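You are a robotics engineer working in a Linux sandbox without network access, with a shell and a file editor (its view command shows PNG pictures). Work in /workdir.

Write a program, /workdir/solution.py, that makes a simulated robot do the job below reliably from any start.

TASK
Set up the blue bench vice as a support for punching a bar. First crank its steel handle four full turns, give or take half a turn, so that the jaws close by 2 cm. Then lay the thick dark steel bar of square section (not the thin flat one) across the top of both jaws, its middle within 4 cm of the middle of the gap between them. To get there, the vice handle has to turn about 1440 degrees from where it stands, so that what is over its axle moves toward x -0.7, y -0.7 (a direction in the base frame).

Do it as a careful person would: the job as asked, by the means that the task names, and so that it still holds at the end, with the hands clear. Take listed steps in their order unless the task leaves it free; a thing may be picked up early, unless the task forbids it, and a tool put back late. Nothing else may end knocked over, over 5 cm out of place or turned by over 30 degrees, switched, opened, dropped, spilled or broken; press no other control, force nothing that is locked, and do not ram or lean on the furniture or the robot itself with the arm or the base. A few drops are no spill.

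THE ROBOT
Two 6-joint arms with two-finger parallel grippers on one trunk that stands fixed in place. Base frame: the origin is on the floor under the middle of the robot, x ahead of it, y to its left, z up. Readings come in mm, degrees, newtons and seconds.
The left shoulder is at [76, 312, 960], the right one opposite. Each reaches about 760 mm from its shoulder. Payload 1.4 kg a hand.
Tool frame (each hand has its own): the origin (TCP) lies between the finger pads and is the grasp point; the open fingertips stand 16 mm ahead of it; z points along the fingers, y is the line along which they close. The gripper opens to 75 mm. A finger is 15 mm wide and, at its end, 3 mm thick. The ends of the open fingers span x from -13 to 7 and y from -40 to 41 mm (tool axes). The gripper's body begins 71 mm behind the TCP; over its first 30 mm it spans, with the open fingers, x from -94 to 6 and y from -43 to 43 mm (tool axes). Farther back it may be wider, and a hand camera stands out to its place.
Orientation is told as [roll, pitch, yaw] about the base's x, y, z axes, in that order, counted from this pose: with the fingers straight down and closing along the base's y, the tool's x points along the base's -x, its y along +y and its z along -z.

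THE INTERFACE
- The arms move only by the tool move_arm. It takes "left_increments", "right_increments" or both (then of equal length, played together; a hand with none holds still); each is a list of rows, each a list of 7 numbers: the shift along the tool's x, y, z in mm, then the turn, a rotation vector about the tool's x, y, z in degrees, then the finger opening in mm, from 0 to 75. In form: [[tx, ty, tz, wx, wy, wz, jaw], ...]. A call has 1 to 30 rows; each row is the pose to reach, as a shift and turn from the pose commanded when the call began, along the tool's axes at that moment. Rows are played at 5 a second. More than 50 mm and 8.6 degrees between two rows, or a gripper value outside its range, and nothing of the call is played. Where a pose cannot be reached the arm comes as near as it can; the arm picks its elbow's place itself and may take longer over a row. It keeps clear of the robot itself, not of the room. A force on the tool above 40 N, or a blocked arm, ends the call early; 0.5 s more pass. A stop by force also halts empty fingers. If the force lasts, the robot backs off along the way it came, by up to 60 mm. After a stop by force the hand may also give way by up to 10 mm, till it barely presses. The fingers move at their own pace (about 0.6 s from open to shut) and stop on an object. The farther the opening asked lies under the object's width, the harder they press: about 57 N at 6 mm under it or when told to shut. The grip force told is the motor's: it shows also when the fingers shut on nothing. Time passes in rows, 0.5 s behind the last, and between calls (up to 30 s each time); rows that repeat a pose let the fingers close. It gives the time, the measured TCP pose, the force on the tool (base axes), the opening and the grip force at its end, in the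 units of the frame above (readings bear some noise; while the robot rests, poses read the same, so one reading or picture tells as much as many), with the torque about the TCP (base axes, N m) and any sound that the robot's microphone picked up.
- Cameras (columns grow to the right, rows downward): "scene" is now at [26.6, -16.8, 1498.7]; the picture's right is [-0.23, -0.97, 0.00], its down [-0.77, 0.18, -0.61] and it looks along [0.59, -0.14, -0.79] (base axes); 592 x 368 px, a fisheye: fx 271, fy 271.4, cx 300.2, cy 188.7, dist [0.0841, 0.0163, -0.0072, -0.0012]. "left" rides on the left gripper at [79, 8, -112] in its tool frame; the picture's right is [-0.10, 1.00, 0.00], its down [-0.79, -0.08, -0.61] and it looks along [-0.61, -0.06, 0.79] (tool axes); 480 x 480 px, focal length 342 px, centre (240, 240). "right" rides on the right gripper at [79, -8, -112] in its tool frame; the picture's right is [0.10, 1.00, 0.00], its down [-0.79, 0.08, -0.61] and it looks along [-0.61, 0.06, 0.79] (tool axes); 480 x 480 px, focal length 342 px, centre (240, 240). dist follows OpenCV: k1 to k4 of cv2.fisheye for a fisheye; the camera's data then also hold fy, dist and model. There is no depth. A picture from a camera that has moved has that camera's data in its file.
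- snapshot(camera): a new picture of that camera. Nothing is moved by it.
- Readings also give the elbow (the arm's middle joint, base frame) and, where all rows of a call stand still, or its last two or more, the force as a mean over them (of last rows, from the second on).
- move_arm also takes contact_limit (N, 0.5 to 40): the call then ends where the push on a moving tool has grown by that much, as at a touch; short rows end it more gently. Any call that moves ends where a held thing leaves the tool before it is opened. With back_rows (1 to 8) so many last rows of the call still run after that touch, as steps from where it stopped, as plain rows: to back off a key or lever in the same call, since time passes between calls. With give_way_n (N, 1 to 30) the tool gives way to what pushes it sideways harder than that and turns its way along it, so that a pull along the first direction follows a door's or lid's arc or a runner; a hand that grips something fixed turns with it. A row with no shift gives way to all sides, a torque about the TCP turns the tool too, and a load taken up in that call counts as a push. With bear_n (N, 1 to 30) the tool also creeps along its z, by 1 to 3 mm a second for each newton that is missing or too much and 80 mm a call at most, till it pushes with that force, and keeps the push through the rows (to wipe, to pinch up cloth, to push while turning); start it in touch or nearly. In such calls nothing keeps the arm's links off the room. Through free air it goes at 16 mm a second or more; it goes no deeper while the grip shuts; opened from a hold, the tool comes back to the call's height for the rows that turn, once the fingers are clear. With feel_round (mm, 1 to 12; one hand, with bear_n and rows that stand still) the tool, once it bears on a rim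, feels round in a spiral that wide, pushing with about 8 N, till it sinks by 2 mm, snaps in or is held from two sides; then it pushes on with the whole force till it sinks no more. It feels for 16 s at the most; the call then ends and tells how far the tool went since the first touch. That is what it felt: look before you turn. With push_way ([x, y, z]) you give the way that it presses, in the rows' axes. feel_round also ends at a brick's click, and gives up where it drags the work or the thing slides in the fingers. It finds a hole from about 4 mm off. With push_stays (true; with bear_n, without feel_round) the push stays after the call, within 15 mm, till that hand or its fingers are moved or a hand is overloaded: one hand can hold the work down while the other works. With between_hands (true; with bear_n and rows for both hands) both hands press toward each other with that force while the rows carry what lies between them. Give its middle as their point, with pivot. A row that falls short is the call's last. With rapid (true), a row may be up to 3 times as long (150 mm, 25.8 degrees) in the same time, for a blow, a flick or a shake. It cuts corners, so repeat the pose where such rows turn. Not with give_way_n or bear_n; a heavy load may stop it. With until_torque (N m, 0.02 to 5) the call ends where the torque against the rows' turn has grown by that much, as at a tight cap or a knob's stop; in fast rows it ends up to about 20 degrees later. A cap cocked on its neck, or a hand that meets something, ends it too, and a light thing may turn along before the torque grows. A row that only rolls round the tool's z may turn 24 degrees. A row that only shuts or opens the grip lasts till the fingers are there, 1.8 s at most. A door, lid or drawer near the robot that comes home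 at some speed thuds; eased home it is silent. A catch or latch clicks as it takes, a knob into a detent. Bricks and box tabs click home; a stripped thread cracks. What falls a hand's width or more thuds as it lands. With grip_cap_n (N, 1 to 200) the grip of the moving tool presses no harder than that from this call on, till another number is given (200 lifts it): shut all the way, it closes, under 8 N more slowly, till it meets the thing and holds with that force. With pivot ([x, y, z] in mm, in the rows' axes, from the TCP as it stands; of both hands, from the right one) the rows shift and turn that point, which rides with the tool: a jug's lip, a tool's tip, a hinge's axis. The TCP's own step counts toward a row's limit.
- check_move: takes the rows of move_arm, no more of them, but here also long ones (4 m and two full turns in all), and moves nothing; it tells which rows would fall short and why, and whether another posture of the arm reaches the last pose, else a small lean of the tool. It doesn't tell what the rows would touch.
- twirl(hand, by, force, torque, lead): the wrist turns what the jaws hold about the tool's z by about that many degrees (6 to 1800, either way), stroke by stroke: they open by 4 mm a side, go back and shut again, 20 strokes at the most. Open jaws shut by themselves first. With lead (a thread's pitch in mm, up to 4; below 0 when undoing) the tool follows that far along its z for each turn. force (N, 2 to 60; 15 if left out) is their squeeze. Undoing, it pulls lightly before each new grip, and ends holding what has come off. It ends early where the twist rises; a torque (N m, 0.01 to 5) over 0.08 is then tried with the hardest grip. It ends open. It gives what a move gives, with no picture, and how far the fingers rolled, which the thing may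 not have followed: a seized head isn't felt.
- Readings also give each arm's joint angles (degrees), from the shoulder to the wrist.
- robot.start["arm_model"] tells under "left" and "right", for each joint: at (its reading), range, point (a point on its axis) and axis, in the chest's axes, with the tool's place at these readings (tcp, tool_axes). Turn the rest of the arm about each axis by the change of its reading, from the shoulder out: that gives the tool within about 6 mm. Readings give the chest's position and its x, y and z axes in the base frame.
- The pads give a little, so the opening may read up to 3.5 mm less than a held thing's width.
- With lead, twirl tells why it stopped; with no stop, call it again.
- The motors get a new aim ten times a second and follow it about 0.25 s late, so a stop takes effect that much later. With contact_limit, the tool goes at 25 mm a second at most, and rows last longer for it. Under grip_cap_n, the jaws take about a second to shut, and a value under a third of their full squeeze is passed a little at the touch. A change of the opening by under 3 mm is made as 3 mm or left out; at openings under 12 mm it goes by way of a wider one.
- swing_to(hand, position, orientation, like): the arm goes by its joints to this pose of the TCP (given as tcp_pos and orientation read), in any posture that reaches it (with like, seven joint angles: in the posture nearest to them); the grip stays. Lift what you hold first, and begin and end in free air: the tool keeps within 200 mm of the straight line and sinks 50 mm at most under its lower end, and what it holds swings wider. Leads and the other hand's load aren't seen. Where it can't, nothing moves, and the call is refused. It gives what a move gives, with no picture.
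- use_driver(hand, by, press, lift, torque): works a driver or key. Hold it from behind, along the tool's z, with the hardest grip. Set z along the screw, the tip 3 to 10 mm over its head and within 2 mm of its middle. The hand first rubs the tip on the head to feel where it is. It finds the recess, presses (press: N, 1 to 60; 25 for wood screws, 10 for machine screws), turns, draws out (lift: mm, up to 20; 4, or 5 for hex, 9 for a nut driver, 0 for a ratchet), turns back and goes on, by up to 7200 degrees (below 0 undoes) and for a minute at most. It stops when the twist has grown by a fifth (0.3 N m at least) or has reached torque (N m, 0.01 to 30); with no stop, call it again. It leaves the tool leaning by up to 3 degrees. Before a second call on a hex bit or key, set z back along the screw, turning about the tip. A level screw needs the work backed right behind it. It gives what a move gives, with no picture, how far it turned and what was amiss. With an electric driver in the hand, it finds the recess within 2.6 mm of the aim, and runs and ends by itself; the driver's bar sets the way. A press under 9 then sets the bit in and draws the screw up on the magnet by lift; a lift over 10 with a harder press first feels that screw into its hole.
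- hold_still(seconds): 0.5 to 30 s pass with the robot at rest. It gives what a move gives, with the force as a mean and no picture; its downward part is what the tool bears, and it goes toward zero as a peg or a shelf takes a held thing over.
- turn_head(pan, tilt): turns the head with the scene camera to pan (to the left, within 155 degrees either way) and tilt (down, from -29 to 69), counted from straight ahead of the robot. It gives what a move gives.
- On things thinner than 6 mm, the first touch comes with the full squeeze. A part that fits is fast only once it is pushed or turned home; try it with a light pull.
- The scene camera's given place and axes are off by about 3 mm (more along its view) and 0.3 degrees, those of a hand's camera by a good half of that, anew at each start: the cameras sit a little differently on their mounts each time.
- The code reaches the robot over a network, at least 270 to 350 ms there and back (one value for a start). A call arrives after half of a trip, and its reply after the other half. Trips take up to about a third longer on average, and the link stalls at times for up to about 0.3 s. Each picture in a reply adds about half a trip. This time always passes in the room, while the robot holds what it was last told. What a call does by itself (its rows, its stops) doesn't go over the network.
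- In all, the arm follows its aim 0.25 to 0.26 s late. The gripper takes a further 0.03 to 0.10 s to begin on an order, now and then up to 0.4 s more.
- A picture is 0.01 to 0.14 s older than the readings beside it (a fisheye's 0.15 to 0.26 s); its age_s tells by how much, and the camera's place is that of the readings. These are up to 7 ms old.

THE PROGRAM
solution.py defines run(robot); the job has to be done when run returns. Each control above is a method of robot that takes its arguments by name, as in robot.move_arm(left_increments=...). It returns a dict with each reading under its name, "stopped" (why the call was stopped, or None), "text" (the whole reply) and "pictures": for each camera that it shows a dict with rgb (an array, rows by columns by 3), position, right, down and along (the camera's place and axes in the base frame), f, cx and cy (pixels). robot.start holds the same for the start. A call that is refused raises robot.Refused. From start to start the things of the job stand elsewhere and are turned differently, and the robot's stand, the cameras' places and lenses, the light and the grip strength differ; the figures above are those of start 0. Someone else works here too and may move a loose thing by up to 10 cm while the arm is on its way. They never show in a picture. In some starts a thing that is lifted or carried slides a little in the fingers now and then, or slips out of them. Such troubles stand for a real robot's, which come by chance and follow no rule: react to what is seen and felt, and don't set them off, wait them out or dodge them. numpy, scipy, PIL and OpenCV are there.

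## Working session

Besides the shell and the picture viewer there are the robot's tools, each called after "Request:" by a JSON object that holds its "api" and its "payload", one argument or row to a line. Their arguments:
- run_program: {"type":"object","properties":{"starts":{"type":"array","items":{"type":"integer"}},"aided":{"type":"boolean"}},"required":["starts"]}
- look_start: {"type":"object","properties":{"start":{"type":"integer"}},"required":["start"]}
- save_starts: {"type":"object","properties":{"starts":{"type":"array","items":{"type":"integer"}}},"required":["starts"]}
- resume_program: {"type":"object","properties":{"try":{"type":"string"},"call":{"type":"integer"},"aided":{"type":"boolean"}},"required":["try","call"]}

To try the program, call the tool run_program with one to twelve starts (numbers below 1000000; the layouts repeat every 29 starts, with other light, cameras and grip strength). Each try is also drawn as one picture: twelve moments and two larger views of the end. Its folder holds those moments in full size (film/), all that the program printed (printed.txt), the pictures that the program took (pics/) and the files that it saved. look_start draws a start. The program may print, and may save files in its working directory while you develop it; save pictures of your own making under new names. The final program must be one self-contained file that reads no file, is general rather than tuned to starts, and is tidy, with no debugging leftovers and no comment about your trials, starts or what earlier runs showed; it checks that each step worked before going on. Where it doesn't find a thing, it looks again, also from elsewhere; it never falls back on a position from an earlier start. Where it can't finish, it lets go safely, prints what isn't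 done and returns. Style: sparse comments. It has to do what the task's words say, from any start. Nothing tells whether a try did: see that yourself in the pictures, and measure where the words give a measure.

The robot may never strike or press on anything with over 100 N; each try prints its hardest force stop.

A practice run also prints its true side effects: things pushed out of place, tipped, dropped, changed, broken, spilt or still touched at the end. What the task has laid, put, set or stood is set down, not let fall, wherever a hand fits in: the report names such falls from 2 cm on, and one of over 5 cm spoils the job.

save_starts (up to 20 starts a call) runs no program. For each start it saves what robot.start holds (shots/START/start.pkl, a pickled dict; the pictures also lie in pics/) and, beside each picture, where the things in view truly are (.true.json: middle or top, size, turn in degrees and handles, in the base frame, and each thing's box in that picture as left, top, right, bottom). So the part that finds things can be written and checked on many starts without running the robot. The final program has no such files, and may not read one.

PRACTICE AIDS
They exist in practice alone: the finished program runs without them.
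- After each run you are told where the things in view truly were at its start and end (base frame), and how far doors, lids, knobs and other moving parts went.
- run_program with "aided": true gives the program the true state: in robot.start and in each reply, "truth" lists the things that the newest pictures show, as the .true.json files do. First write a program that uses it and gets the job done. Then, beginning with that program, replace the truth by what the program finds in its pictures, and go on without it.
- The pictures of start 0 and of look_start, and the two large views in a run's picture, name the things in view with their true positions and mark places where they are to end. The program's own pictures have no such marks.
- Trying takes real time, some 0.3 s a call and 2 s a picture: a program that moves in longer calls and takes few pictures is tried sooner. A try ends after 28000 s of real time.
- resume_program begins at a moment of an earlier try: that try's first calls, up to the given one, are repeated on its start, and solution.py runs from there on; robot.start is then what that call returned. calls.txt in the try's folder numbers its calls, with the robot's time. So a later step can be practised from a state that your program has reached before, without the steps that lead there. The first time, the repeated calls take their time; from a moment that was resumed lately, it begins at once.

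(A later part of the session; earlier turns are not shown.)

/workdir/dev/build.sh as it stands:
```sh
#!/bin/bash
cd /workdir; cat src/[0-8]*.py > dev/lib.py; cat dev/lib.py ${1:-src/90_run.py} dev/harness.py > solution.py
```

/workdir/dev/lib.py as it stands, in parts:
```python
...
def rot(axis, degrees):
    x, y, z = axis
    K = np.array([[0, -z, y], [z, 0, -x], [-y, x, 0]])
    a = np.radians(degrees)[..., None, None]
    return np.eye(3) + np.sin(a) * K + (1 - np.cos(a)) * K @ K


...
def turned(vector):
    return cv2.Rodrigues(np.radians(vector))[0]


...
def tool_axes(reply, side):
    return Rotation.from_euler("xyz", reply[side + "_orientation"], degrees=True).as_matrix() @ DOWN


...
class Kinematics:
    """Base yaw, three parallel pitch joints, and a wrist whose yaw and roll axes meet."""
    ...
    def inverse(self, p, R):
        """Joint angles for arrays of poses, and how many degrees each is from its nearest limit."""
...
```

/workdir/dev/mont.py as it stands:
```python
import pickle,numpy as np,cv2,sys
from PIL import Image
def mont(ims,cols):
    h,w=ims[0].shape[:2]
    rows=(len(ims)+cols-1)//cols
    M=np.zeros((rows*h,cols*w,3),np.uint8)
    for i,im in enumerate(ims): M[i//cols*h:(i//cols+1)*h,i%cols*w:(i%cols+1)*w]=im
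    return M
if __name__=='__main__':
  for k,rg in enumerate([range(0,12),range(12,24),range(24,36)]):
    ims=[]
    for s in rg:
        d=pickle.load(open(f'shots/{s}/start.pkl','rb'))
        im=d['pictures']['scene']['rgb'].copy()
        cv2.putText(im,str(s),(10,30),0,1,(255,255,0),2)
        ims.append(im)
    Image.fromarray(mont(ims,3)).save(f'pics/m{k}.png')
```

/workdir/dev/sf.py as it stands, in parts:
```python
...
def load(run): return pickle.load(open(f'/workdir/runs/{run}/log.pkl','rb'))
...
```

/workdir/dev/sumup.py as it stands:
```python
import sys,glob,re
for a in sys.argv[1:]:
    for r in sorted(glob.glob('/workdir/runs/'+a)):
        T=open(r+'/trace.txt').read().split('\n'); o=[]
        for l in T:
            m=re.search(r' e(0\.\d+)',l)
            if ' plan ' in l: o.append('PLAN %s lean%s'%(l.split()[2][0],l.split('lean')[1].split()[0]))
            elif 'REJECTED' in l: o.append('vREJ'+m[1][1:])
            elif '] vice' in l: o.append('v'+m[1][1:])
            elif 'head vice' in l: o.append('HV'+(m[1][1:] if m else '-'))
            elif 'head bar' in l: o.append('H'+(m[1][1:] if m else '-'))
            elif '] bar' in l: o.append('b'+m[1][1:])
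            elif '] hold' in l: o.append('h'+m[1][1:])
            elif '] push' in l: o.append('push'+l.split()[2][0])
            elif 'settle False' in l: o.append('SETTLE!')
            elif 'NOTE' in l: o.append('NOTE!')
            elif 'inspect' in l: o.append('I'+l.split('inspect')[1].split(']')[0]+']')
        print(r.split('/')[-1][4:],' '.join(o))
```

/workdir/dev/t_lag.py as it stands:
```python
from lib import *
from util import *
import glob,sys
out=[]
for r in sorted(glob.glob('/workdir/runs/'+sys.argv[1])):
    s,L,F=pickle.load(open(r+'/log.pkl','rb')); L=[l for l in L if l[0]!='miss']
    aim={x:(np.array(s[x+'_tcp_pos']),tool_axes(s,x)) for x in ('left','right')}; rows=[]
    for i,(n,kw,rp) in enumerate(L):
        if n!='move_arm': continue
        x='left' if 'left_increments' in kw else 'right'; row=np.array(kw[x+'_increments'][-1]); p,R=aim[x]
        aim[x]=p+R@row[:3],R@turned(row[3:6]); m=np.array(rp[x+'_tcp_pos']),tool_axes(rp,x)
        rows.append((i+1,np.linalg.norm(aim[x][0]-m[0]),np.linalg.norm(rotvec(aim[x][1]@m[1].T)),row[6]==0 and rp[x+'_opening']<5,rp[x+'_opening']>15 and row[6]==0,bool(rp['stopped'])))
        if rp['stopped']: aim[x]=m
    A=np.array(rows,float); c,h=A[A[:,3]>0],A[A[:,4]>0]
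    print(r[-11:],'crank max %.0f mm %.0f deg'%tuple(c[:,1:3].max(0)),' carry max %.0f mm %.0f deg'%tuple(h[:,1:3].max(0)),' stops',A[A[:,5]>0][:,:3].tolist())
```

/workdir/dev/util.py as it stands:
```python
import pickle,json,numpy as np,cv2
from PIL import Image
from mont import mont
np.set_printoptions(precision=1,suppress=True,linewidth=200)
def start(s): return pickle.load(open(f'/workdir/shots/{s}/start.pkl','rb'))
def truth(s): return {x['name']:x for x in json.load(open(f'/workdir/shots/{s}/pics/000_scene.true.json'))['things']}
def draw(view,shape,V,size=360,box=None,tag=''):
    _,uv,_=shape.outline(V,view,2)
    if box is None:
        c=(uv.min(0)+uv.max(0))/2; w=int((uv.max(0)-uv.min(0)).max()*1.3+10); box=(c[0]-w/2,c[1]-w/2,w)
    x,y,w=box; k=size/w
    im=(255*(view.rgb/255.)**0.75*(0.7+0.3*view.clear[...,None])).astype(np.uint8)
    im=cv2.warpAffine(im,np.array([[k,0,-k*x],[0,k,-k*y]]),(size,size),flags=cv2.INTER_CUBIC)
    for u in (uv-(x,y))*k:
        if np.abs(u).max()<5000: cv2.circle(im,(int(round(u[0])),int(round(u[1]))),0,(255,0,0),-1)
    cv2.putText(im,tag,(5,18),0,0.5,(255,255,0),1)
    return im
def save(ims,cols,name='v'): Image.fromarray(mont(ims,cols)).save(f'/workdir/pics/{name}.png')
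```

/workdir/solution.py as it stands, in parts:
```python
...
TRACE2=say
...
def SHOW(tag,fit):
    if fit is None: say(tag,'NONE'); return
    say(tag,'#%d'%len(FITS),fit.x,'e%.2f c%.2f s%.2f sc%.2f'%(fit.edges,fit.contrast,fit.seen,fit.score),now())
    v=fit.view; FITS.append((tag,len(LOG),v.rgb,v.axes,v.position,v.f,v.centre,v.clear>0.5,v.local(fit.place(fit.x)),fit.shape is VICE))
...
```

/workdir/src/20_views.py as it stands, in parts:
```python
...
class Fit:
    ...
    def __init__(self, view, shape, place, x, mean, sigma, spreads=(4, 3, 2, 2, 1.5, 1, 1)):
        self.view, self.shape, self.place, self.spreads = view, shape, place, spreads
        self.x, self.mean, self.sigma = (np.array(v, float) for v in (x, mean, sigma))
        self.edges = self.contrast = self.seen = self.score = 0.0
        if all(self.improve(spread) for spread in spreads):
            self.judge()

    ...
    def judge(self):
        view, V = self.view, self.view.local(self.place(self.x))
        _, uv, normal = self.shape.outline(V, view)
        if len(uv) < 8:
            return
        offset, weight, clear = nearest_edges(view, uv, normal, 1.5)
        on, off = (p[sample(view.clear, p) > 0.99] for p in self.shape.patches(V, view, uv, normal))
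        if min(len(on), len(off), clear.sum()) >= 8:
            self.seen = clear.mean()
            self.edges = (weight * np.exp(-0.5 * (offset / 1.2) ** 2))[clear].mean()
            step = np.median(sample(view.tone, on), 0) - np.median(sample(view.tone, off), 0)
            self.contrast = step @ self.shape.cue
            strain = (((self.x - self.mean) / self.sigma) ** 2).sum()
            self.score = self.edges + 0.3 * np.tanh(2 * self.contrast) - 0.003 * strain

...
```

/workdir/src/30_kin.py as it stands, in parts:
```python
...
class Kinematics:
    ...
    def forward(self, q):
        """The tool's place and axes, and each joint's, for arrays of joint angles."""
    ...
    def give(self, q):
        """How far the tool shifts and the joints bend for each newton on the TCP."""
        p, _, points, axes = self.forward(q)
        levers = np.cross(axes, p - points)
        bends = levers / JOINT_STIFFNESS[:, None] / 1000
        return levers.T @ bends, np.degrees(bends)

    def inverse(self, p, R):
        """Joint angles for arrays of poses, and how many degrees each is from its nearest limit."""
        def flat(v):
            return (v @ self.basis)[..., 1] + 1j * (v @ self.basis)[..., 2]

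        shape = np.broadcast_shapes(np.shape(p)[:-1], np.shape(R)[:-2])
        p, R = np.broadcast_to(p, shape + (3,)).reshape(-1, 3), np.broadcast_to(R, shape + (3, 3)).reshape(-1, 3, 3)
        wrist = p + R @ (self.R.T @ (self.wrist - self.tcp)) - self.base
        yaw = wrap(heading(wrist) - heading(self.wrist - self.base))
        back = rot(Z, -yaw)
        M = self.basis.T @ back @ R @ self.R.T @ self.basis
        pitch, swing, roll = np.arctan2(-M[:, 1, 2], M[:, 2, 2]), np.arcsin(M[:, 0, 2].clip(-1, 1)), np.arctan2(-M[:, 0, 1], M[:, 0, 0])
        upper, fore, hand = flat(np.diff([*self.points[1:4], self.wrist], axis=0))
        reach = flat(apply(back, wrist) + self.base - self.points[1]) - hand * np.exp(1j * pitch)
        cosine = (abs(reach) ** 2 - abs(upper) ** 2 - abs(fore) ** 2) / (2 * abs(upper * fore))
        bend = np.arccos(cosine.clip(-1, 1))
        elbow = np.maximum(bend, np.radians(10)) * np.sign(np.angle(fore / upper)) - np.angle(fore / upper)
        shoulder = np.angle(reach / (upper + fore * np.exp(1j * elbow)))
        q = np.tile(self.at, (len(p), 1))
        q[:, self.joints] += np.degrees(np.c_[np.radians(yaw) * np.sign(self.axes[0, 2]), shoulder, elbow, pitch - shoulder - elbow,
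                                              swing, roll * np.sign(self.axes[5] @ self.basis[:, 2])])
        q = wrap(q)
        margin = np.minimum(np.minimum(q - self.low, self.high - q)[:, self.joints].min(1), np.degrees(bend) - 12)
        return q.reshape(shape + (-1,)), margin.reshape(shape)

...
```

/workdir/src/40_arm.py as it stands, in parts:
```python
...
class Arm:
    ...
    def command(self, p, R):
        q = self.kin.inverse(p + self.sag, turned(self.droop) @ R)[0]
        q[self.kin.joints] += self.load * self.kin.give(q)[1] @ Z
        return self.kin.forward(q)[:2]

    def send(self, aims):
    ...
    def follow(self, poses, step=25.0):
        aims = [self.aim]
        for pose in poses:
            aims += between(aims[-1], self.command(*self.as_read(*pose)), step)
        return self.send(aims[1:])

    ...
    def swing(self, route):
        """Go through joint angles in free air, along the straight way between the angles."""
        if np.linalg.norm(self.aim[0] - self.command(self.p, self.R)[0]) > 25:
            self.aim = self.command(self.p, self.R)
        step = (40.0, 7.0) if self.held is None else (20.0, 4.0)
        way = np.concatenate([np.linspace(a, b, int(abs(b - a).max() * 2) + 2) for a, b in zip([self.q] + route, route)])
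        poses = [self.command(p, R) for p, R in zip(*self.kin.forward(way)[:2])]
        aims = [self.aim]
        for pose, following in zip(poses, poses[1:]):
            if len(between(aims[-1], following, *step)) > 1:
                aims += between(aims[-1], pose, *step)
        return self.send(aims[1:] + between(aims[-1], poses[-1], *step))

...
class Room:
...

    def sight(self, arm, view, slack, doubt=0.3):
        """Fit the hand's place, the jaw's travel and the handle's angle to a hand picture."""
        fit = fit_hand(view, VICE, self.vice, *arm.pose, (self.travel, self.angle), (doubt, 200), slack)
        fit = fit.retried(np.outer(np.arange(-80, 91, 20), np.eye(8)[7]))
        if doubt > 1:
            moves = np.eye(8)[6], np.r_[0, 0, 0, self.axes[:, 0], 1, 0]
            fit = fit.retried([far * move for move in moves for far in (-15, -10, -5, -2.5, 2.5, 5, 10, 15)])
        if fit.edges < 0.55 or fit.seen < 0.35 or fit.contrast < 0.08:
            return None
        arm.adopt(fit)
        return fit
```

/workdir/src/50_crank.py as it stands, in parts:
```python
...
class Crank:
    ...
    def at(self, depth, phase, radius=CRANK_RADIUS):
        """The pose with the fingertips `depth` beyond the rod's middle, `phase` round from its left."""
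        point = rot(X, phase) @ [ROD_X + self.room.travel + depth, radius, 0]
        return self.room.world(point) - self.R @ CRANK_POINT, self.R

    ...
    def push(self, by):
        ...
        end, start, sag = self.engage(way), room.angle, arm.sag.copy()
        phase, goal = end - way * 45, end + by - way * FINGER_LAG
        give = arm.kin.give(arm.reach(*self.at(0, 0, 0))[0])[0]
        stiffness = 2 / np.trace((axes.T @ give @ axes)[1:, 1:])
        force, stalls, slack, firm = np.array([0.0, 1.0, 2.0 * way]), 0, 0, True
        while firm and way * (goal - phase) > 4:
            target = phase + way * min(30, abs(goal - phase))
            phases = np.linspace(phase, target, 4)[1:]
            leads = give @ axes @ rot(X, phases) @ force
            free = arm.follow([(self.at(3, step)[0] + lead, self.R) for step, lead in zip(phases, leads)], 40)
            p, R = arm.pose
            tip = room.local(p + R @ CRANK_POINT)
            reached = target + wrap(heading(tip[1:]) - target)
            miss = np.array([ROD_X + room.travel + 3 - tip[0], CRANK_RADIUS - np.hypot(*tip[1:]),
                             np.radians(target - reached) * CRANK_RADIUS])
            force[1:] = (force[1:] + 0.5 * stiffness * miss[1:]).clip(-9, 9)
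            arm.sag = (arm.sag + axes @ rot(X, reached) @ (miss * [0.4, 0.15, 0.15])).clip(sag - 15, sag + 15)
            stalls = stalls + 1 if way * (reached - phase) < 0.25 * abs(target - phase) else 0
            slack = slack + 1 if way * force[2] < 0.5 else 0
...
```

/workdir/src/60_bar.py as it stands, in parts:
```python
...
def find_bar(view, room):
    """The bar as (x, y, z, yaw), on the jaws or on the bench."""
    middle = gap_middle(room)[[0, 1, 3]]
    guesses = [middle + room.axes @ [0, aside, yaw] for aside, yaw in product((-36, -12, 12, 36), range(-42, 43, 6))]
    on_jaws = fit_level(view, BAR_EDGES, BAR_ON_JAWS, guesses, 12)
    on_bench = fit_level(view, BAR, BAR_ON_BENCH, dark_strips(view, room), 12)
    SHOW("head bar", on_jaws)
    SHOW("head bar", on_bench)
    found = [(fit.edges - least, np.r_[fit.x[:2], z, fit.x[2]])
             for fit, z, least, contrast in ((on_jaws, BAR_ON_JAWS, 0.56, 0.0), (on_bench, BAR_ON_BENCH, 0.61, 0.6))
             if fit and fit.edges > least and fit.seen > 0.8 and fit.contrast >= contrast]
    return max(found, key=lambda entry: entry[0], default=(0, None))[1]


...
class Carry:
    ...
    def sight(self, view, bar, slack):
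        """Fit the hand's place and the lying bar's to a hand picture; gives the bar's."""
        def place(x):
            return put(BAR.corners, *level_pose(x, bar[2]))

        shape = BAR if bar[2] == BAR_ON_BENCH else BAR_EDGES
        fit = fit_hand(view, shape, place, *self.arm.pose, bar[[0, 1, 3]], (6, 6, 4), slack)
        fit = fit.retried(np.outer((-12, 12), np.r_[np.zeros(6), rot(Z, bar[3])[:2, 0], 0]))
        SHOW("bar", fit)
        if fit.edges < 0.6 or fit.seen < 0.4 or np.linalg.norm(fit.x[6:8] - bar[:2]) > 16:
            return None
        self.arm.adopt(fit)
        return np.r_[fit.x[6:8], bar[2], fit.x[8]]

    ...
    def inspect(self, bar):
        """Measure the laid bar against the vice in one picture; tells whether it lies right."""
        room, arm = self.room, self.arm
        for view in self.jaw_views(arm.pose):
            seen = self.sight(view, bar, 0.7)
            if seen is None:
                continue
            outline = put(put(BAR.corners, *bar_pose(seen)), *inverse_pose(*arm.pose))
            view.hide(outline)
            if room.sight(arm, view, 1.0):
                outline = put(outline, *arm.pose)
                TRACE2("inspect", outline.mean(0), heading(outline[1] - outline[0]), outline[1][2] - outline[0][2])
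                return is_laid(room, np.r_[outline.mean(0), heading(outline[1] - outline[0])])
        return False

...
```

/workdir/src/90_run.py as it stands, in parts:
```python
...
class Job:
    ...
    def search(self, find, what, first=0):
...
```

```bash
cd /workdir/dev && cat > t_lag2.py <<'E'
from lib import *
from util import *
import sys
class Rb:
    def __init__(s,d): s.start=d
s,L,F=pickle.load(open('/workdir/runs/'+sys.argv[1]+'/log.pkl','rb')); L=[l for l in L if l[0]!='miss']; side=sys.argv[2]
kin=Kinematics(s,side); aim=(np.array(s[side+'_tcp_pos']),tool_axes(s,side))
for i,(n,kw,rp) in enumerate(L):
    if n!='move_arm' or side+'_increments' not in kw: continue
    row=np.array(kw[side+'_increments'][-1]); p,R=aim
    aim=p+R@row[:3],R@turned(row[3:6]); m=np.array(rp[side+'_tcp_pos']),tool_axes(rp,side)
    q=kin.inverse(*aim)[0]
    if int(sys.argv[3])<=i+1<=int(sys.argv[4]): print(i+1,len(kw[side+'_increments']),rp['time'],m[0],aim[0]-m[0],(q-rp[side+'_joint angles'])[kin.joints],rp[side+'_force'],'STOP' if rp['stopped'] else '')
    if rp['stopped']: aim=m
E
python t_lag2.py 015_start75 left 84 95; echo; python t_lag2.py 013_start77 left 108 128; echo;  python t_lag2.py 015_start73 left 17 39
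```

```text
84 14 162.4 [555.5 -54.1 806.2] [ 3.4  1.6 -4.8] [-0.5  1.  -0.6 -0.6 -0.5 -0.3] [-4.7, 3.8, 2.2] 
85 4 164.1 [559.8 -51.7 797. ] [ 1.6  1.7 -6.7] [-0.3  0.9 -0.3 -0.4 -0.4 -0.3] [-6.4, 4.6, 2.8] 
86 5 165.9 [556.4 -50.5 796. ] [ 2.5 -2.  10.1] [-0.1 -0.8 -0.5  0.5 -0.1 -0. ] [0.9, -0.1, -1.4] 
87 2 167.4 [555.7 -50.4 796. ] [ 3.2 -2.1 10.1] [-0.1 -0.8 -0.4  0.  -0.2 -0. ] [-0.2, -0.2, -0.6] 
88 12 170.6 [551.5 -48.1 835.8] [ 22.8 -16.2  63.9] [ 0.1 -3.7 -2.1 -4.   1.1 -0.1] [-0.6, 0.5, -8.2] 
90 10 174.9 [544.5 -13.6 933.9] [ 35.  -18.1 104.6] [-0.3 -4.2 -4.2 -9.7  0.4 -0.4] [-1.3, 0.7, -3.6] STOP
91 3 176.6 [556.  -21.4 950. ] [-11.5   7.8 -16.1] [-0.1  0.4  0.1  4.3 -0.3 -0. ] [0.5, -1.1, -2.1] 
92 2 178.1 [558.  -22.  951.8] [-13.5   8.4 -17.9] [ 0.   0.4  0.1  4.9 -0.2 -0. ] [0.4, 0.0, -2.0] 
93 4 179.8 [558.2 -23.7 951.2] [-19.   13.7 -43.3] [-0.1  1.7  2.   4.3 -0.3 -0.2] [0.1, 0.1, 1.1] 
94 2 181.4 [558.4 -23.3 951.1] [-19.2  13.3 -43.2] [-0.1  1.7  2.   4.3 -0.3 -0.2] [-0.2, 1.0, 2.2] 
95 8 183.9 [540.3 -13.3 996.4] [-14.5   5.8 -21.9] [ 0.3  1.5 -1.4  6.5 -0.   0.3] [6.6, -3.1, -1.4] 

108 2 216.7 [565.5   0.4 791.2] [ 3.2 -1.6 10.1] [-0.  -1.1  0.5 -1.1 -0.1  0.6] [5.7, -2.5, -2.2] 
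109 1 217.7 [565.6   0.5 791.3] [ 3.2 -1.7 10. ] [-0.1 -1.   0.5 -1.1 -0.2  0.6] [4.9, -3.3, -2.8] 
110 1 218.7 [568.7  -2.7 806.3] [ 2.5 -0.6  9.1] [-0.2 -0.9  0.  -0.2 -0.2  0.3] [8.1, -4.7, -2.5] 
112 1 220.6 [569.1  -2.2 806.1] [ 3.7 -1.  10.2] [-0.  -0.8 -0.4  0.1  0.1  0.1] [0.3, -1.6, -1.6] 
113 1 221.7 [569.7  -2.1 807.5] [ 3.8 -1.  11.8] [-0.1 -1.1 -0.1 -0.1  0.1 -0.1] [-0.5, 0.2, -2.5] 
114 13 225.2 [586.9 -14.8 782.4] [ 1.8 -2.6 -3.4] [ 0.2  1.  -0.9 -0.3  0.4  0.2] [-4.5, 2.3, 0.9] 
115 3 226.7 [588.2 -16.8 774.3] [-0.6 -2.  -5.3] [ 0.3  0.9 -0.5 -0.2  0.5  0.3] [-4.2, 2.3, 1.4] 
116 2 228.1 [587.4 -18.6 774.9] [ 0.2 -0.3 -5.9] [ 0.2  0.9 -0.5 -0.   0.6  0.3] [-2.3, 2.9, 2.0] 
117 15 232.0 [585.  -15.7 815.1] [ 26.4 -16.4  65.9] [ 0.1 -3.5 -2.2 -4.6 -0.7  0.1] [-0.2, -0.6, -8.5] 
119 17 237.4 [654.4 143.7 955.4] [16.4 -6.6 39.4] [ 0.  -1.2 -2.2 -4.2 -1.7 -0.2] [1.4, -0.6, -4.4] 
121 2 239.4 [653.2 143.1 925.2] [18.4 -6.2 51.6] [-0.2 -2.7 -1.3 -5.3 -2.   0. ] [7.4, -1.2, -3.7] 
122 7 241.6 [654.4 143.  908.7] [18.4 -6.2 44.1] [-0.2 -2.1 -0.9 -5.3 -1.9  0. ] [0.9, 0.3, -3.5] 
123 14 245.3 [653.4 143.6 903.7] [ 0.2  0.2 -2.8] [-0.1  0.5 -0.3 -0.1 -0.3  0.2] [-10.6, 0.4, -1.9] 
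124 3 246.7 [653.3 143.4 902.8] [ -0.    0.5 -13.9] [-0.1  0.9  1.2 -1.9 -0.3  0. ] [3.8, -0.4, 6.4] 
125 3 248.1 [650.9 143.2 903.6] [ 6.3 -1.2  8.7] [-0.   0.1 -1.1 -0.7 -0.2  0.4] [-9.0, 0.8, -3.7] 
126 2 250.4 [650.5 142.7 903.3] [ 6.7 -0.7  9. ] [-0.1  0.1 -1.3 -0.7 -0.3  0.5] [0.3, 0.2, 0.4] 
127 8 252.9 [640.9 155.9 964.6] [ 0.1  2.  11.6] [-0.3 -1.1 -0.2  0.2 -0.4 -0.2] [2.0, -1.5, -2.2] 
128 2 254.2 [604.6 190.8 972.7] [-0.8  3.5  7.4] [-0.2 -1.1  0.4  0.1  0.2 -0.2] [11.0, -0.4, 1.8] 

17 3 47.4 [526.5  75.2 765. ] [ -1.3   4.3 -14.3] [-0.1  1.  -0.6  2.   0.8 -0.5] [-7.3, 1.0, 7.7] 
18 3 48.9 [543.   91.1 754.7] [  4.4   8.8 -12.4] [-0.5  1.  -1.   2.1  1.9 -0.4] [-6.7, 0.7, 4.5] 
19 3 50.4 [559.9 110.6 747.9] [10.9 10.   0.9] [-0.6 -0.1 -1.1  0.8  2.4 -0.2] [-4.5, 0.2, 2.4] 
20 3 51.9 [572.2 123.8 754.2] [20.  10.5 18.9] [-0.7 -1.1 -1.4 -0.9  2.6  0.1] [-2.8, -2.4, -4.3] 
21 3 53.5 [581.2 132.2 768. ] [24.8  6.5 32.5] [-0.5 -1.7 -1.9 -2.4  2.1  0.2] [-6.6, 0.1, -3.2] 
22 3 55.0 [585.9 136.8 780.2] [28.   0.7 47.8] [-0.2 -2.4 -2.  -4.3  1.   0.6] [-5.8, 0.3, -3.5] 
23 3 56.6 [587.6 136.8 793.6] [30.  -4.8 59.2] [ 0.3 -2.9 -1.9 -6.1  0.8  1.2] [-3.2, 3.0, -6.6] 
24 3 58.1 [588.1 136.7 807.9] [ 29.2 -13.   67.3] [ 1.  -3.2 -1.7 -7.7  0.2  1.7] [-0.1, 3.8, -7.9] 
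25 3 59.6 [584.7 133.1 822.6] [ 25.2 -22.7  70.6] [ 1.4 -3.1 -1.8 -8.2 -1.3  2.2] [2.1, 4.4, -6.8] 
26 3 61.2 [577.2 125.2 836.7] [ 17.9 -32.5  67.4] [ 2.2 -2.7 -1.5 -8.5 -2.7  2.2] [1.7, 6.4, -5.5] 
27 3 62.8 [565.5 109.8 849.2] [  5.4 -38.7  53.5] [ 2.5 -2.1 -1.1 -6.6 -4.1  1.4] [3.5, 5.6, -5.0] 
28 3 64.3 [542.5  79.2 855.1] [ -8.5 -31.4  22.2] [ 2.  -0.8 -0.3 -3.  -4.7  0.8] [4.0, 5.6, 0.2] 
29 4 66.1 [514.7  54.8 827.6] [-21.5 -16.6 -17.9] [ 1.6  1.1  0.8  1.4 -3.6 -0.1] [4.4, 2.9, 4.5] 
30 3 67.6 [511.   56.7 782.9] [-14.6   2.3 -32.1] [ 0.1  1.5  0.3  4.6 -0.8 -0.8] [-2.5, 0.8, 6.5] 
31 3 69.1 [535.   85.5 747.8] [ -0.6   6.8 -14.4] [-0.3  1.  -0.4  1.8  1.3 -0.4] [-4.1, 0.2, 5.2] 
32 3 70.6 [567.3 114.9 747.8] [20.9  9.  10.2] [-0.3 -0.5 -2.2  0.9  3.7 -0.2] [-14.5, 3.6, 3.1] 
33 3 72.1 [577.6 124.8 759.1] [42.1 12.  42.1] [-0.4 -1.4 -3.2 -4.6  5.5  0.6] [-13.0, 3.1, 0.0] 
34 3 73.6 [584.4 130.3 769.6] [47.8  7.5 60.4] [-0.3 -2.1 -3.6 -6.8  4.3  0.9] [-14.1, 3.9, -2.0] 
35 3 75.1 [589.1 134.  780.8] [49.5  0.3 75.4] [ 0.  -2.8 -3.7 -8.5  2.9  1.7] [-10.1, 3.3, -5.2] 
36 3 76.6 [591.9 135.2 793.6] [48.6 -8.6 86.4] [ 0.6 -3.3 -3.6 -9.9  1.9  2.3] [-7.3, 4.7, -6.5] 
37 3 78.6 [585.9 138.1 797.4] [ 51.2 -23.1 103.2] [  1.5  -3.8  -3.  -14.   -0.    3.6] [-0.3, 0.1, -0.8] STOP
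38 15 82.5 [481.5 116.1 827.3] [-4.7  1.6  1.8] [-0.  -1.9  1.   2.1 -0.  -0.3] [2.2, 0.3, -4.7] 
39 6 85.8 [450.1  89.6 901.2] [-1.4 -1.7  2.6] [ 0.2  0.3 -1.8  3.  -0.3 -0. ] [-3.3, 2.4, -2.9] 
```

```bash
cd /workdir && cat > dev/t_stats.py <<'E'
import glob,re,sys,numpy as np
np.set_printoptions(precision=2,suppress=True,linewidth=200)
G={}
for pat in sys.argv[1:]:
  for r in sorted(glob.glob('/workdir/runs/'+pat)):
    k=0; fault=False; laid=False
    for l in open(r+'/trace.txt'):
        if 'FAULT moved' in l: fault=True
        if ' plan ' in l: k=0; laid=False; bad=fault; fault=False
        if ' down ' in l: laid=True
        m=re.search(r'\] (bar|hold|vice|head vice) #\d+ \[([^\]]*)\] e(\S+) c(\S+) s(\S+)',l)
        if not m: continue
        x=np.array(m[2].split(),float); tag=m[1]
        if tag=='bar':
            tag='bar inspect' if laid else 'bar %d'%min(k,1); k+=1
            if bad: tag='bad '+tag
        G.setdefault(tag,[]).append([np.linalg.norm(x[:3]),np.linalg.norm(x[3:6]),*map(float,m.groups()[2:])])
for t,A in sorted(G.items()):
    A=np.array(A); print(t,len(A),'\n turn',np.percentile(A[:,0],[50,95,100]),'shift',np.percentile(A[:,1],[50,95,100]),'edges',np.percentile(A[:,2],[0,5,50]),'contr',np.percentile(A[:,3],[0,5,50]),'seen',np.percentile(A[:,4],[0,5,50]))
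E
python dev/t_stats.py '01[2345]*'
```

```text
bad bar 0 6 
 turn [11.74 18.6  20.34] shift [27.09 32.09 32.81] edges [0.36 0.36 0.47] contr [0.43 0.48 0.99] seen [0.65 0.7  0.86]
bad bar 1 7 
 turn [ 2.95  9.25 10.85] shift [19.57 33.99 36.12] edges [0.18 0.22 0.56] contr [0.24 0.28 0.65] seen [0.61 0.62 0.87]
bar 0 42 
 turn [2.13 5.57 7.39] shift [ 4.25  9.72 14.04] edges [0.77 0.79 0.87] contr [0.   1.05 1.47] seen [0.75 0.88 1.  ]
bar 1 42 
 turn [0.64 1.92 2.34] shift [1.93 6.06 9.37] edges [0.71 0.78 0.86] contr [0.   0.58 1.44] seen [0.8  0.81 0.89]
bar inspect 29 
 turn [0.99 1.59 2.29] shift [ 2.27  5.75 10.2 ] edges [0.76 0.81 0.85] contr [0. 0. 0.] seen [0.63 0.71 1.  ]
head vice 25 
 turn [585.65 631.59 635.55] shift [0. 0. 0.] edges [0.54 0.57 0.61] contr [0.37 0.37 0.39] seen [1. 1. 1.]
hold 81 
 turn [0.99 4.4  7.75] shift [ 3.01  7.74 13.11] edges [0.61 0.66 0.87] contr [0. 0. 0.] seen [0.32 0.42 0.67]
vice 188 
 turn [1.1  4.13 6.96] shift [ 4.37 15.29 22.33] edges [0.63 0.71 0.76] contr [0.27 0.28 0.36] seen [0.37 0.42 0.89]
```

```bash
cd /workdir && python - <<'E'
def sub(p,*pairs):
    s=open(p).read()
    for a,b in pairs:
        assert s.count(a)==1,(p,a,s.count(a)); s=s.replace(a,b)
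    open(p,'w').write(s)
sub('src/20_views.py',
 ("self.edges = self.contrast = self.seen = self.score = 0.0","self.edges = self.contrast = self.seen = self.stretch = self.score = 0.0"),
 ("""            strain = (((self.x - self.mean) / self.sigma) ** 2).sum()
            self.score = self.edges + 0.3 * np.tanh(2 * self.contrast) - 0.003 * strain""",
  """            self.stretch = np.linalg.norm((self.x - self.mean) / self.sigma)
            self.score = self.edges + 0.3 * np.tanh(2 * self.contrast) - 0.003 * self.stretch ** 2"""))
sub('src/30_kin.py',
 ("    def inverse(self, p, R):",'''    def leading(self, p, R, force):
        """The pose to ask for so that the tool stands at (p, R) while it pushes with this force."""
        q = self.inverse(p, R)[0]
        q[self.joints] += self.give(q)[1] @ force
        return self.forward(q)[:2]

    def inverse(self, p, R):'''))
sub('src/40_arm.py',
 ("""        q = self.kin.inverse(p + self.sag, turned(self.droop) @ R)[0]
        q[self.kin.joints] += self.load * self.kin.give(q)[1] @ Z
        return self.kin.forward(q)[:2]
""","""        return self.kin.leading(p + self.sag, turned(self.droop) @ R, self.load * Z)
"""),
 ("(20.0, 4.0)","(11.0, 3.0)"),
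 ("def sight(self, arm, view, slack, doubt=0.3):","def sight(self, arm, view, slack, doubt=0.3, least_seen=0.33):"),
 ("fit.seen < 0.35","fit.seen < least_seen"))
sub('src/50_crank.py',
 ("""            leads = give @ axes @ rot(X, phases) @ force
            free = arm.follow([(self.at(3, step)[0] + lead, self.R) for step, lead in zip(phases, leads)], 40)
""","""            free = arm.follow([arm.kin.leading(*self.at(3, step), axes @ rot(X, step) @ force) for step in phases], 40)
"""))
sub('src/60_bar.py',
 ("BAR_ON_JAWS, 0.56, 0.0)","BAR_ON_JAWS, 0.53, 0.0)"),
 ("if fit.edges < 0.6 or fit.seen < 0.4 or np.linalg.norm(fit.x[6:8] - bar[:2]) > 16:","if fit.edges < 0.63 or fit.seen < 0.45 or fit.stretch > 4.2:"),
 ("if room.sight(arm, view, 1.0):\n                outline","if room.sight(arm, view, 1.0, least_seen=0.2):\n                outline"))
E
bash dev/build.sh; python -c "import solution"; rm -f trace.txt; grep -h ' push ' runs/015_start{73,61,65,58}/trace.txt | cut -c1-130
```

```text
[38] push False n 23 angle 537 miss min [ -4.6  -6.  -18.5] max [10.8 11.8 26.9] force [0.3 1.6] [3.4 9. ] [549.3, 7.6, [534.0, -2
[83] push True n 33 angle 1438 miss min [ -5.6 -15.4 -18.1] max [ 4.9 10.5 15.3] force [1.  2.3] [3.8 7.5] [1445.2, 20.1, [534.0, 
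[66] push True n 51 angle 1437 miss min [ -8.3  -9.8 -17.4] max [ 6.4 10.9 17.6] force [0.9 2. ] [3.6 9. ] [1436.0, 19.9, [575.0, 
[66] push True n 51 angle 1438 miss min [ -6.8  -8.6 -19.9] max [ 4.7 12.6 17.7] force [0.8 1.9] [2.8 8.5] [1444.7, 20.1, [511.0, 
[66] push True n 51 angle 1442 miss min [ -5.2  -9.4 -16.2] max [ 6.2 12.6 16.5] force [0.9 1.8] [4.  8.4] [1441.6, 20.0, [507.0, 
```

Request:
{"api": "run_program", "payload": {
  "starts": [73,65,61],
  "aided": true
}}

```text
start 73: the program ran to its end; ended at 267 s after 128 calls; force stops 0; side effects: none; picture: runs/016_start73/film.png
truly, at the start (base frame, mm): vice handle middle [549.0, 101.0, 810.0], turned to -0.0 degrees (shut 0.0, open 2448.0); square steel bar middle [534.0, -272.0, 771.0], turned -29.0 degrees; vice jaw middle [610.0, 41.0, 825.0], slid to -0.0 (shut 0.0, open 34.0); work gloves middle [375.0, 659.0, 973.0], turned 35.0 degrees; top tool cabinet drawer middle [218.0, 714.0, 872.0], slid to 0.0 (shut 0.0, open 375.0); second tool cabinet drawer middle [218.0, 714.0, 779.0], slid to 0.0 (shut 0.0, open 375.0); third tool cabinet drawer middle [218.0, 714.0, 685.0], slid to 0.0 (shut 0.0, open 375.0)
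truly, at the end (base frame, mm): vice handle middle [564.0, 87.0, 810.0], turned to 1440.3 degrees (shut 0.0, open 2448.0); square steel bar middle [621.0, 31.0, 899.0], turned -45.0 degrees; vice jaw middle [624.0, 26.0, 825.0], slid to 20.0 (shut 0.0, open 34.0); work gloves middle [375.0, 659.0, 973.0], turned 35.0 degrees; top tool cabinet drawer middle [218.0, 714.0, 872.0], slid to 0.0 (shut 0.0, open 375.0); second tool cabinet drawer middle [218.0, 714.0, 779.0], slid to 0.0 (shut 0.0, open 375.0); third tool cabinet drawer middle [218.0, 714.0, 685.0], slid to 0.0 (shut 0.0, open 375.0)
truly, parts that move: vice handle turns from 0 (shut) to 2448 (open) degrees: -0 at the start, -0 to 1440.3 on the way, 1440.3 at the end; vice jaw slides from 0 (shut) to 34 (open) mm: -0 at the start, -0 to 20 on the way, 20 at the end; top tool cabinet drawer slides from 0 (shut) to 375 (open) mm: 0 at the start, 0 to 0 on the way, 0 at the end; second tool cabinet drawer slides from 0 (shut) to 375 (open) mm: 0 at the start, 0 to 0 on the way, 0 at the end; third tool cabinet drawer slides from 0 (shut) to 375 (open) mm: 0 at the start, 0 to 0 on the way, 0 at the end
Done: the jaws are closed by 4 turns and the bar lies across them.

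start 65: the program ran to its end; ended at 215 s after 103 calls; force stops 0; side effects: none; picture: runs/016_start65/film.png
truly, at the start (base frame, mm): vice handle middle [585.0, 137.0, 810.0], turned to -0.0 degrees (shut 0.0, open 2448.0); square steel bar middle [511.0, -179.0, 771.0], turned -30.0 degrees; vice jaw middle [646.0, 76.0, 825.0], slid to -0.0 (shut 0.0, open 34.0); work gloves middle [410.0, 694.0, 973.0], turned 35.0 degrees; top tool cabinet drawer middle [254.0, 749.0, 872.0], slid to 0.0 (shut 0.0, open 375.0); second tool cabinet drawer middle [254.0, 749.0, 779.0], slid to 0.0 (shut 0.0, open 375.0); ear defenders middle [247.0, 884.0, 1001.0], turned -25.0 degrees; third tool cabinet drawer middle [254.0, 749.0, 685.0], slid to 0.0 (shut 0.0, open 375.0)
truly, at the end (base frame, mm): vice handle middle [599.0, 122.0, 810.0], turned to 1439.3 degrees (shut 0.0, open 2448.0); square steel bar middle [661.0, 67.0, 899.0], turned -45.0 degrees; vice jaw middle [660.0, 62.0, 825.0], slid to 20.0 (shut 0.0, open 34.0); work gloves middle [410.0, 694.0, 973.0], turned 35.0 degrees; top tool cabinet drawer middle [254.0, 749.0, 872.0], slid to 0.0 (shut 0.0, open 375.0); ear defenders middle [247.0, 884.0, 1001.0], turned -25.0 degrees; second tool cabinet drawer middle [254.0, 749.0, 779.0], slid to 0.0 (shut 0.0, open 375.0)
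truly, parts that move: vice handle turns from 0 (shut) to 2448 (open) degrees: -0 at the start, -0 to 1439.3 on the way, 1439.3 at the end; vice jaw slides from 0 (shut) to 34 (open) mm: -0 at the start, -0 to 20 on the way, 20 at the end; top tool cabinet drawer slides from 0 (shut) to 375 (open) mm: 0 at the start, 0 to 0 on the way, 0 at the end; second tool cabinet drawer slides from 0 (shut) to 375 (open) mm: 0 at the start, 0 to 0 on the way, 0 at the end; third tool cabinet drawer slides from 0 (shut) to 375 (open) mm: 0 at the start, 0 to 0 on the way, 0 at the end
Done: the jaws are closed by 4 turns and the bar lies across them.

start 61: the program ran to its end; ended at 215 s after 106 calls; force stops 0; side effects: none; picture: runs/016_start61/film.png
truly, at the start (base frame, mm): vice handle middle [549.0, 172.0, 810.0], turned to -0.0 degrees (shut 0.0, open 2448.0); square steel bar middle [575.0, -40.0, 771.0], turned -65.0 degrees; vice jaw middle [610.0, 111.0, 825.0], slid to -0.0 (shut 0.0, open 34.0)
truly, at the end (base frame, mm): vice handle middle [564.0, 158.0, 810.0], turned to 1439.4 degrees (shut 0.0, open 2448.0); square steel bar middle [614.0, 105.0, 899.0], turned -46.0 degrees; vice jaw middle [624.0, 97.0, 825.0], slid to 20.0 (shut 0.0, open 34.0); work gloves middle [375.0, 730.0, 973.0], turned 35.0 degrees; top tool cabinet drawer middle [218.0, 784.0, 872.0], slid to 0.0 (shut 0.0, open 375.0); second tool cabinet drawer middle [218.0, 784.0, 779.0], slid to 0.0 (shut 0.0, open 375.0)
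truly, parts that move: vice handle turns from 0 (shut) to 2448 (open) degrees: -0 at the start, -0 to 1439.4 on the way, 1439.4 at the end; vice jaw slides from 0 (shut) to 34 (open) mm: -0 at the start, -0 to 20 on the way, 20 at the end; top tool cabinet drawer slides from 0 (shut) to 375 (open) mm: 0 at the start, 0 to 0 on the way, 0 at the end; second tool cabinet drawer slides from 0 (shut) to 375 (open) mm: 0 at the start, 0 to 0 on the way, 0 at the end
Done: the jaws are closed by 4 turns and the bar lies across them.
```

```bash
cd /workdir && grep -h ' push ' runs/016*/trace.txt | cut -c1-130; python dev/sumup.py '016*'; cd dev; python t_lag.py '016*'; python t_lag2.py 016_start73 left 26 42
```

```text
[67] push True n 52 angle 1439 miss min [ -9.1  -8.  -18.3] max [ 9.4 10.7 16.1] force [0.2 1.7] [2.6 6.9] [1439.4, 20.0, [575.0, 
[68] push True n 53 angle 1437 miss min [ -8.1 -11.8 -17.1] max [ 9.5 11.3 17.6] force [0.1 1.7] [3.  6.2] [1439.3, 20.0, [511.0, 
[66] push True n 51 angle 1440 miss min [ -6.3  -6.  -20.8] max [ 7.7  8.7 15.2] force [0.5 1.6] [2.6 7.6] [1440.3, 20.0, [534.0, 
start61 HV.59 v.78 v.79 v.75 pushT v.77 v.78 H.40 H.68 PLAN l lean55 v.79 b.87 b.85 h.95 h.95 b.89 v.80 I [615.9 102.2 899.6]
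start65 HV.60 v.79 v.78 v.76 pushT v.75 v.77 H.37 H.71 PLAN l lean50 v.80 b.92 b.88 h.94 h.94 b.90 v.76 I [668.2  69.  899.1]
start73 HV.64 v.77 v.77 v.76 pushT v.74 v.76 H.37 H.79 PLAN r lean15 b.85 b.81 h.86 h.90 H.38 H.85 PLAN l lean45 v.79 b.92 b.91 h.92 h.67 b.86 v.80 I [628.4  32.2 898.4]
016_start61 crank max 75 mm 13 deg  carry max 74 mm 11 deg  stops []
016_start65 crank max 79 mm 12 deg  carry max 70 mm 9 deg  stops []
016_start73 crank max 81 mm 13 deg  carry max 70 mm 10 deg  stops []
26 3 63.8 [564.3 107.5 852.8] [  0.8 -25.2  38.8] [ 1.9 -2.  -0.7 -4.  -2.8  1.2] [7.5, 3.4, -7.1] 
27 3 65.3 [538.8  77.2 854. ] [ -9.  -17.9  15. ] [ 1.3 -1.3  0.3 -0.7 -3.   0.8] [5.9, 0.7, -3.2] 
28 3 66.7 [515.5  56.7 835. ] [-18.1  -6.  -19.7] [ 0.8  1.2  1.2  1.3 -1.8 -0. ] [2.7, 2.1, 2.4] 
29 3 68.2 [513.1  55.  805.3] [-17.3   7.3 -34.5] [ 0.1  1.5  0.8  4.8  0.5 -0.4] [-0.4, -0.4, 5.7] 
30 3 69.7 [521.   66.6 776.1] [-10.7  13.4 -31.4] [-0.6  1.8  0.5  3.6  1.2 -0.7] [-1.9, -0.9, 5.2] 
31 3 71.3 [541.9  93.9 749.5] [  0.2   9.7 -12.9] [-0.5  0.9 -0.3  1.5  1.6 -0.4] [-3.9, 0.0, 2.7] 
32 3 72.8 [572.7 121.2 751.8] [17.6  9.  12.3] [-0.6 -0.  -1.8 -0.9  2.3  0. ] [-6.6, 0.2, 3.1] 
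33 3 74.5 [582.7 131.2 766. ] [33.3  9.4 41.9] [-0.6 -1.7 -2.7 -3.8  3.3  0.1] [-9.6, 0.8, 0.6] 
34 3 76.2 [589.9 136.3 780.5] [35.4  2.7 59.2] [-0.3 -2.4 -3.2 -5.4  1.9  0.7] [-7.4, 2.0, -5.4] 
35 3 77.7 [596.7 137.  796.8] [30.5 -5.8 69.4] [ 0.3 -3.  -2.7 -6.7  0.4  1.6] [-6.3, 2.1, -6.7] 
36 3 79.2 [596.3 134.9 815. ] [ 23.9 -16.9  71.9] [ 1.3 -3.  -2.3 -7.7 -0.5  1.7] [-2.4, 4.9, -8.3] 
37 3 80.9 [590.9 127.7 833.5] [ 14.8 -27.5  66. ] [ 2.1 -2.8 -2.  -6.8 -1.6  1.8] [-5.7, 5.6, -8.0] 
38 3 82.5 [580.8 110.4 852.4] [  1.8 -31.4  48.1] [ 2.4 -2.1 -0.9 -5.4 -3.1  1.1] [1.5, 8.0, -4.0] 
39 3 84.1 [559.4  89.1 857.6] [-12.7 -31.7  22.9] [ 2.2 -1.3 -0.2 -1.9 -5.   0.8] [5.0, 4.5, -2.5] 
40 3 85.6 [525.2  55.8 844.6] [-14.1 -11.4  -3.8] [ 1.  -0.1  0.7  0.8 -2.6  0.3] [3.8, 0.7, -1.7] 
41 3 87.1 [517.7  49.6 814.6] [-18.7   6.1 -35.7] [ 0.2  1.8  1.   4.1  0.1 -0.5] [-0.9, 0.8, 5.5] 
42 3 88.6 [523.4  58.  786. ] [-12.1  15.  -35. ] [-0.6  1.8  0.6  4.4  1.2 -0.6] [-1.1, -0.9, 4.2] 
```

```bash
cd /workdir && cat > dev/final.sh <<'E'
#!/bin/bash
cd /workdir; cat src/*.py | grep -v '^ *\(TRACE2\?\|SHOW\)(' > solution.py
python -c "import solution" && grep -c '' solution.py && ! grep -n 'TRACE\|SHOW\|truth\|open(' solution.py
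E
bash dev/final.sh; python -m pyflakes solution.py 2>&1 | head; awk 'length>125' solution.py | wc -l
```

```text
1318
python3.13: No module named pyflakes
4
```

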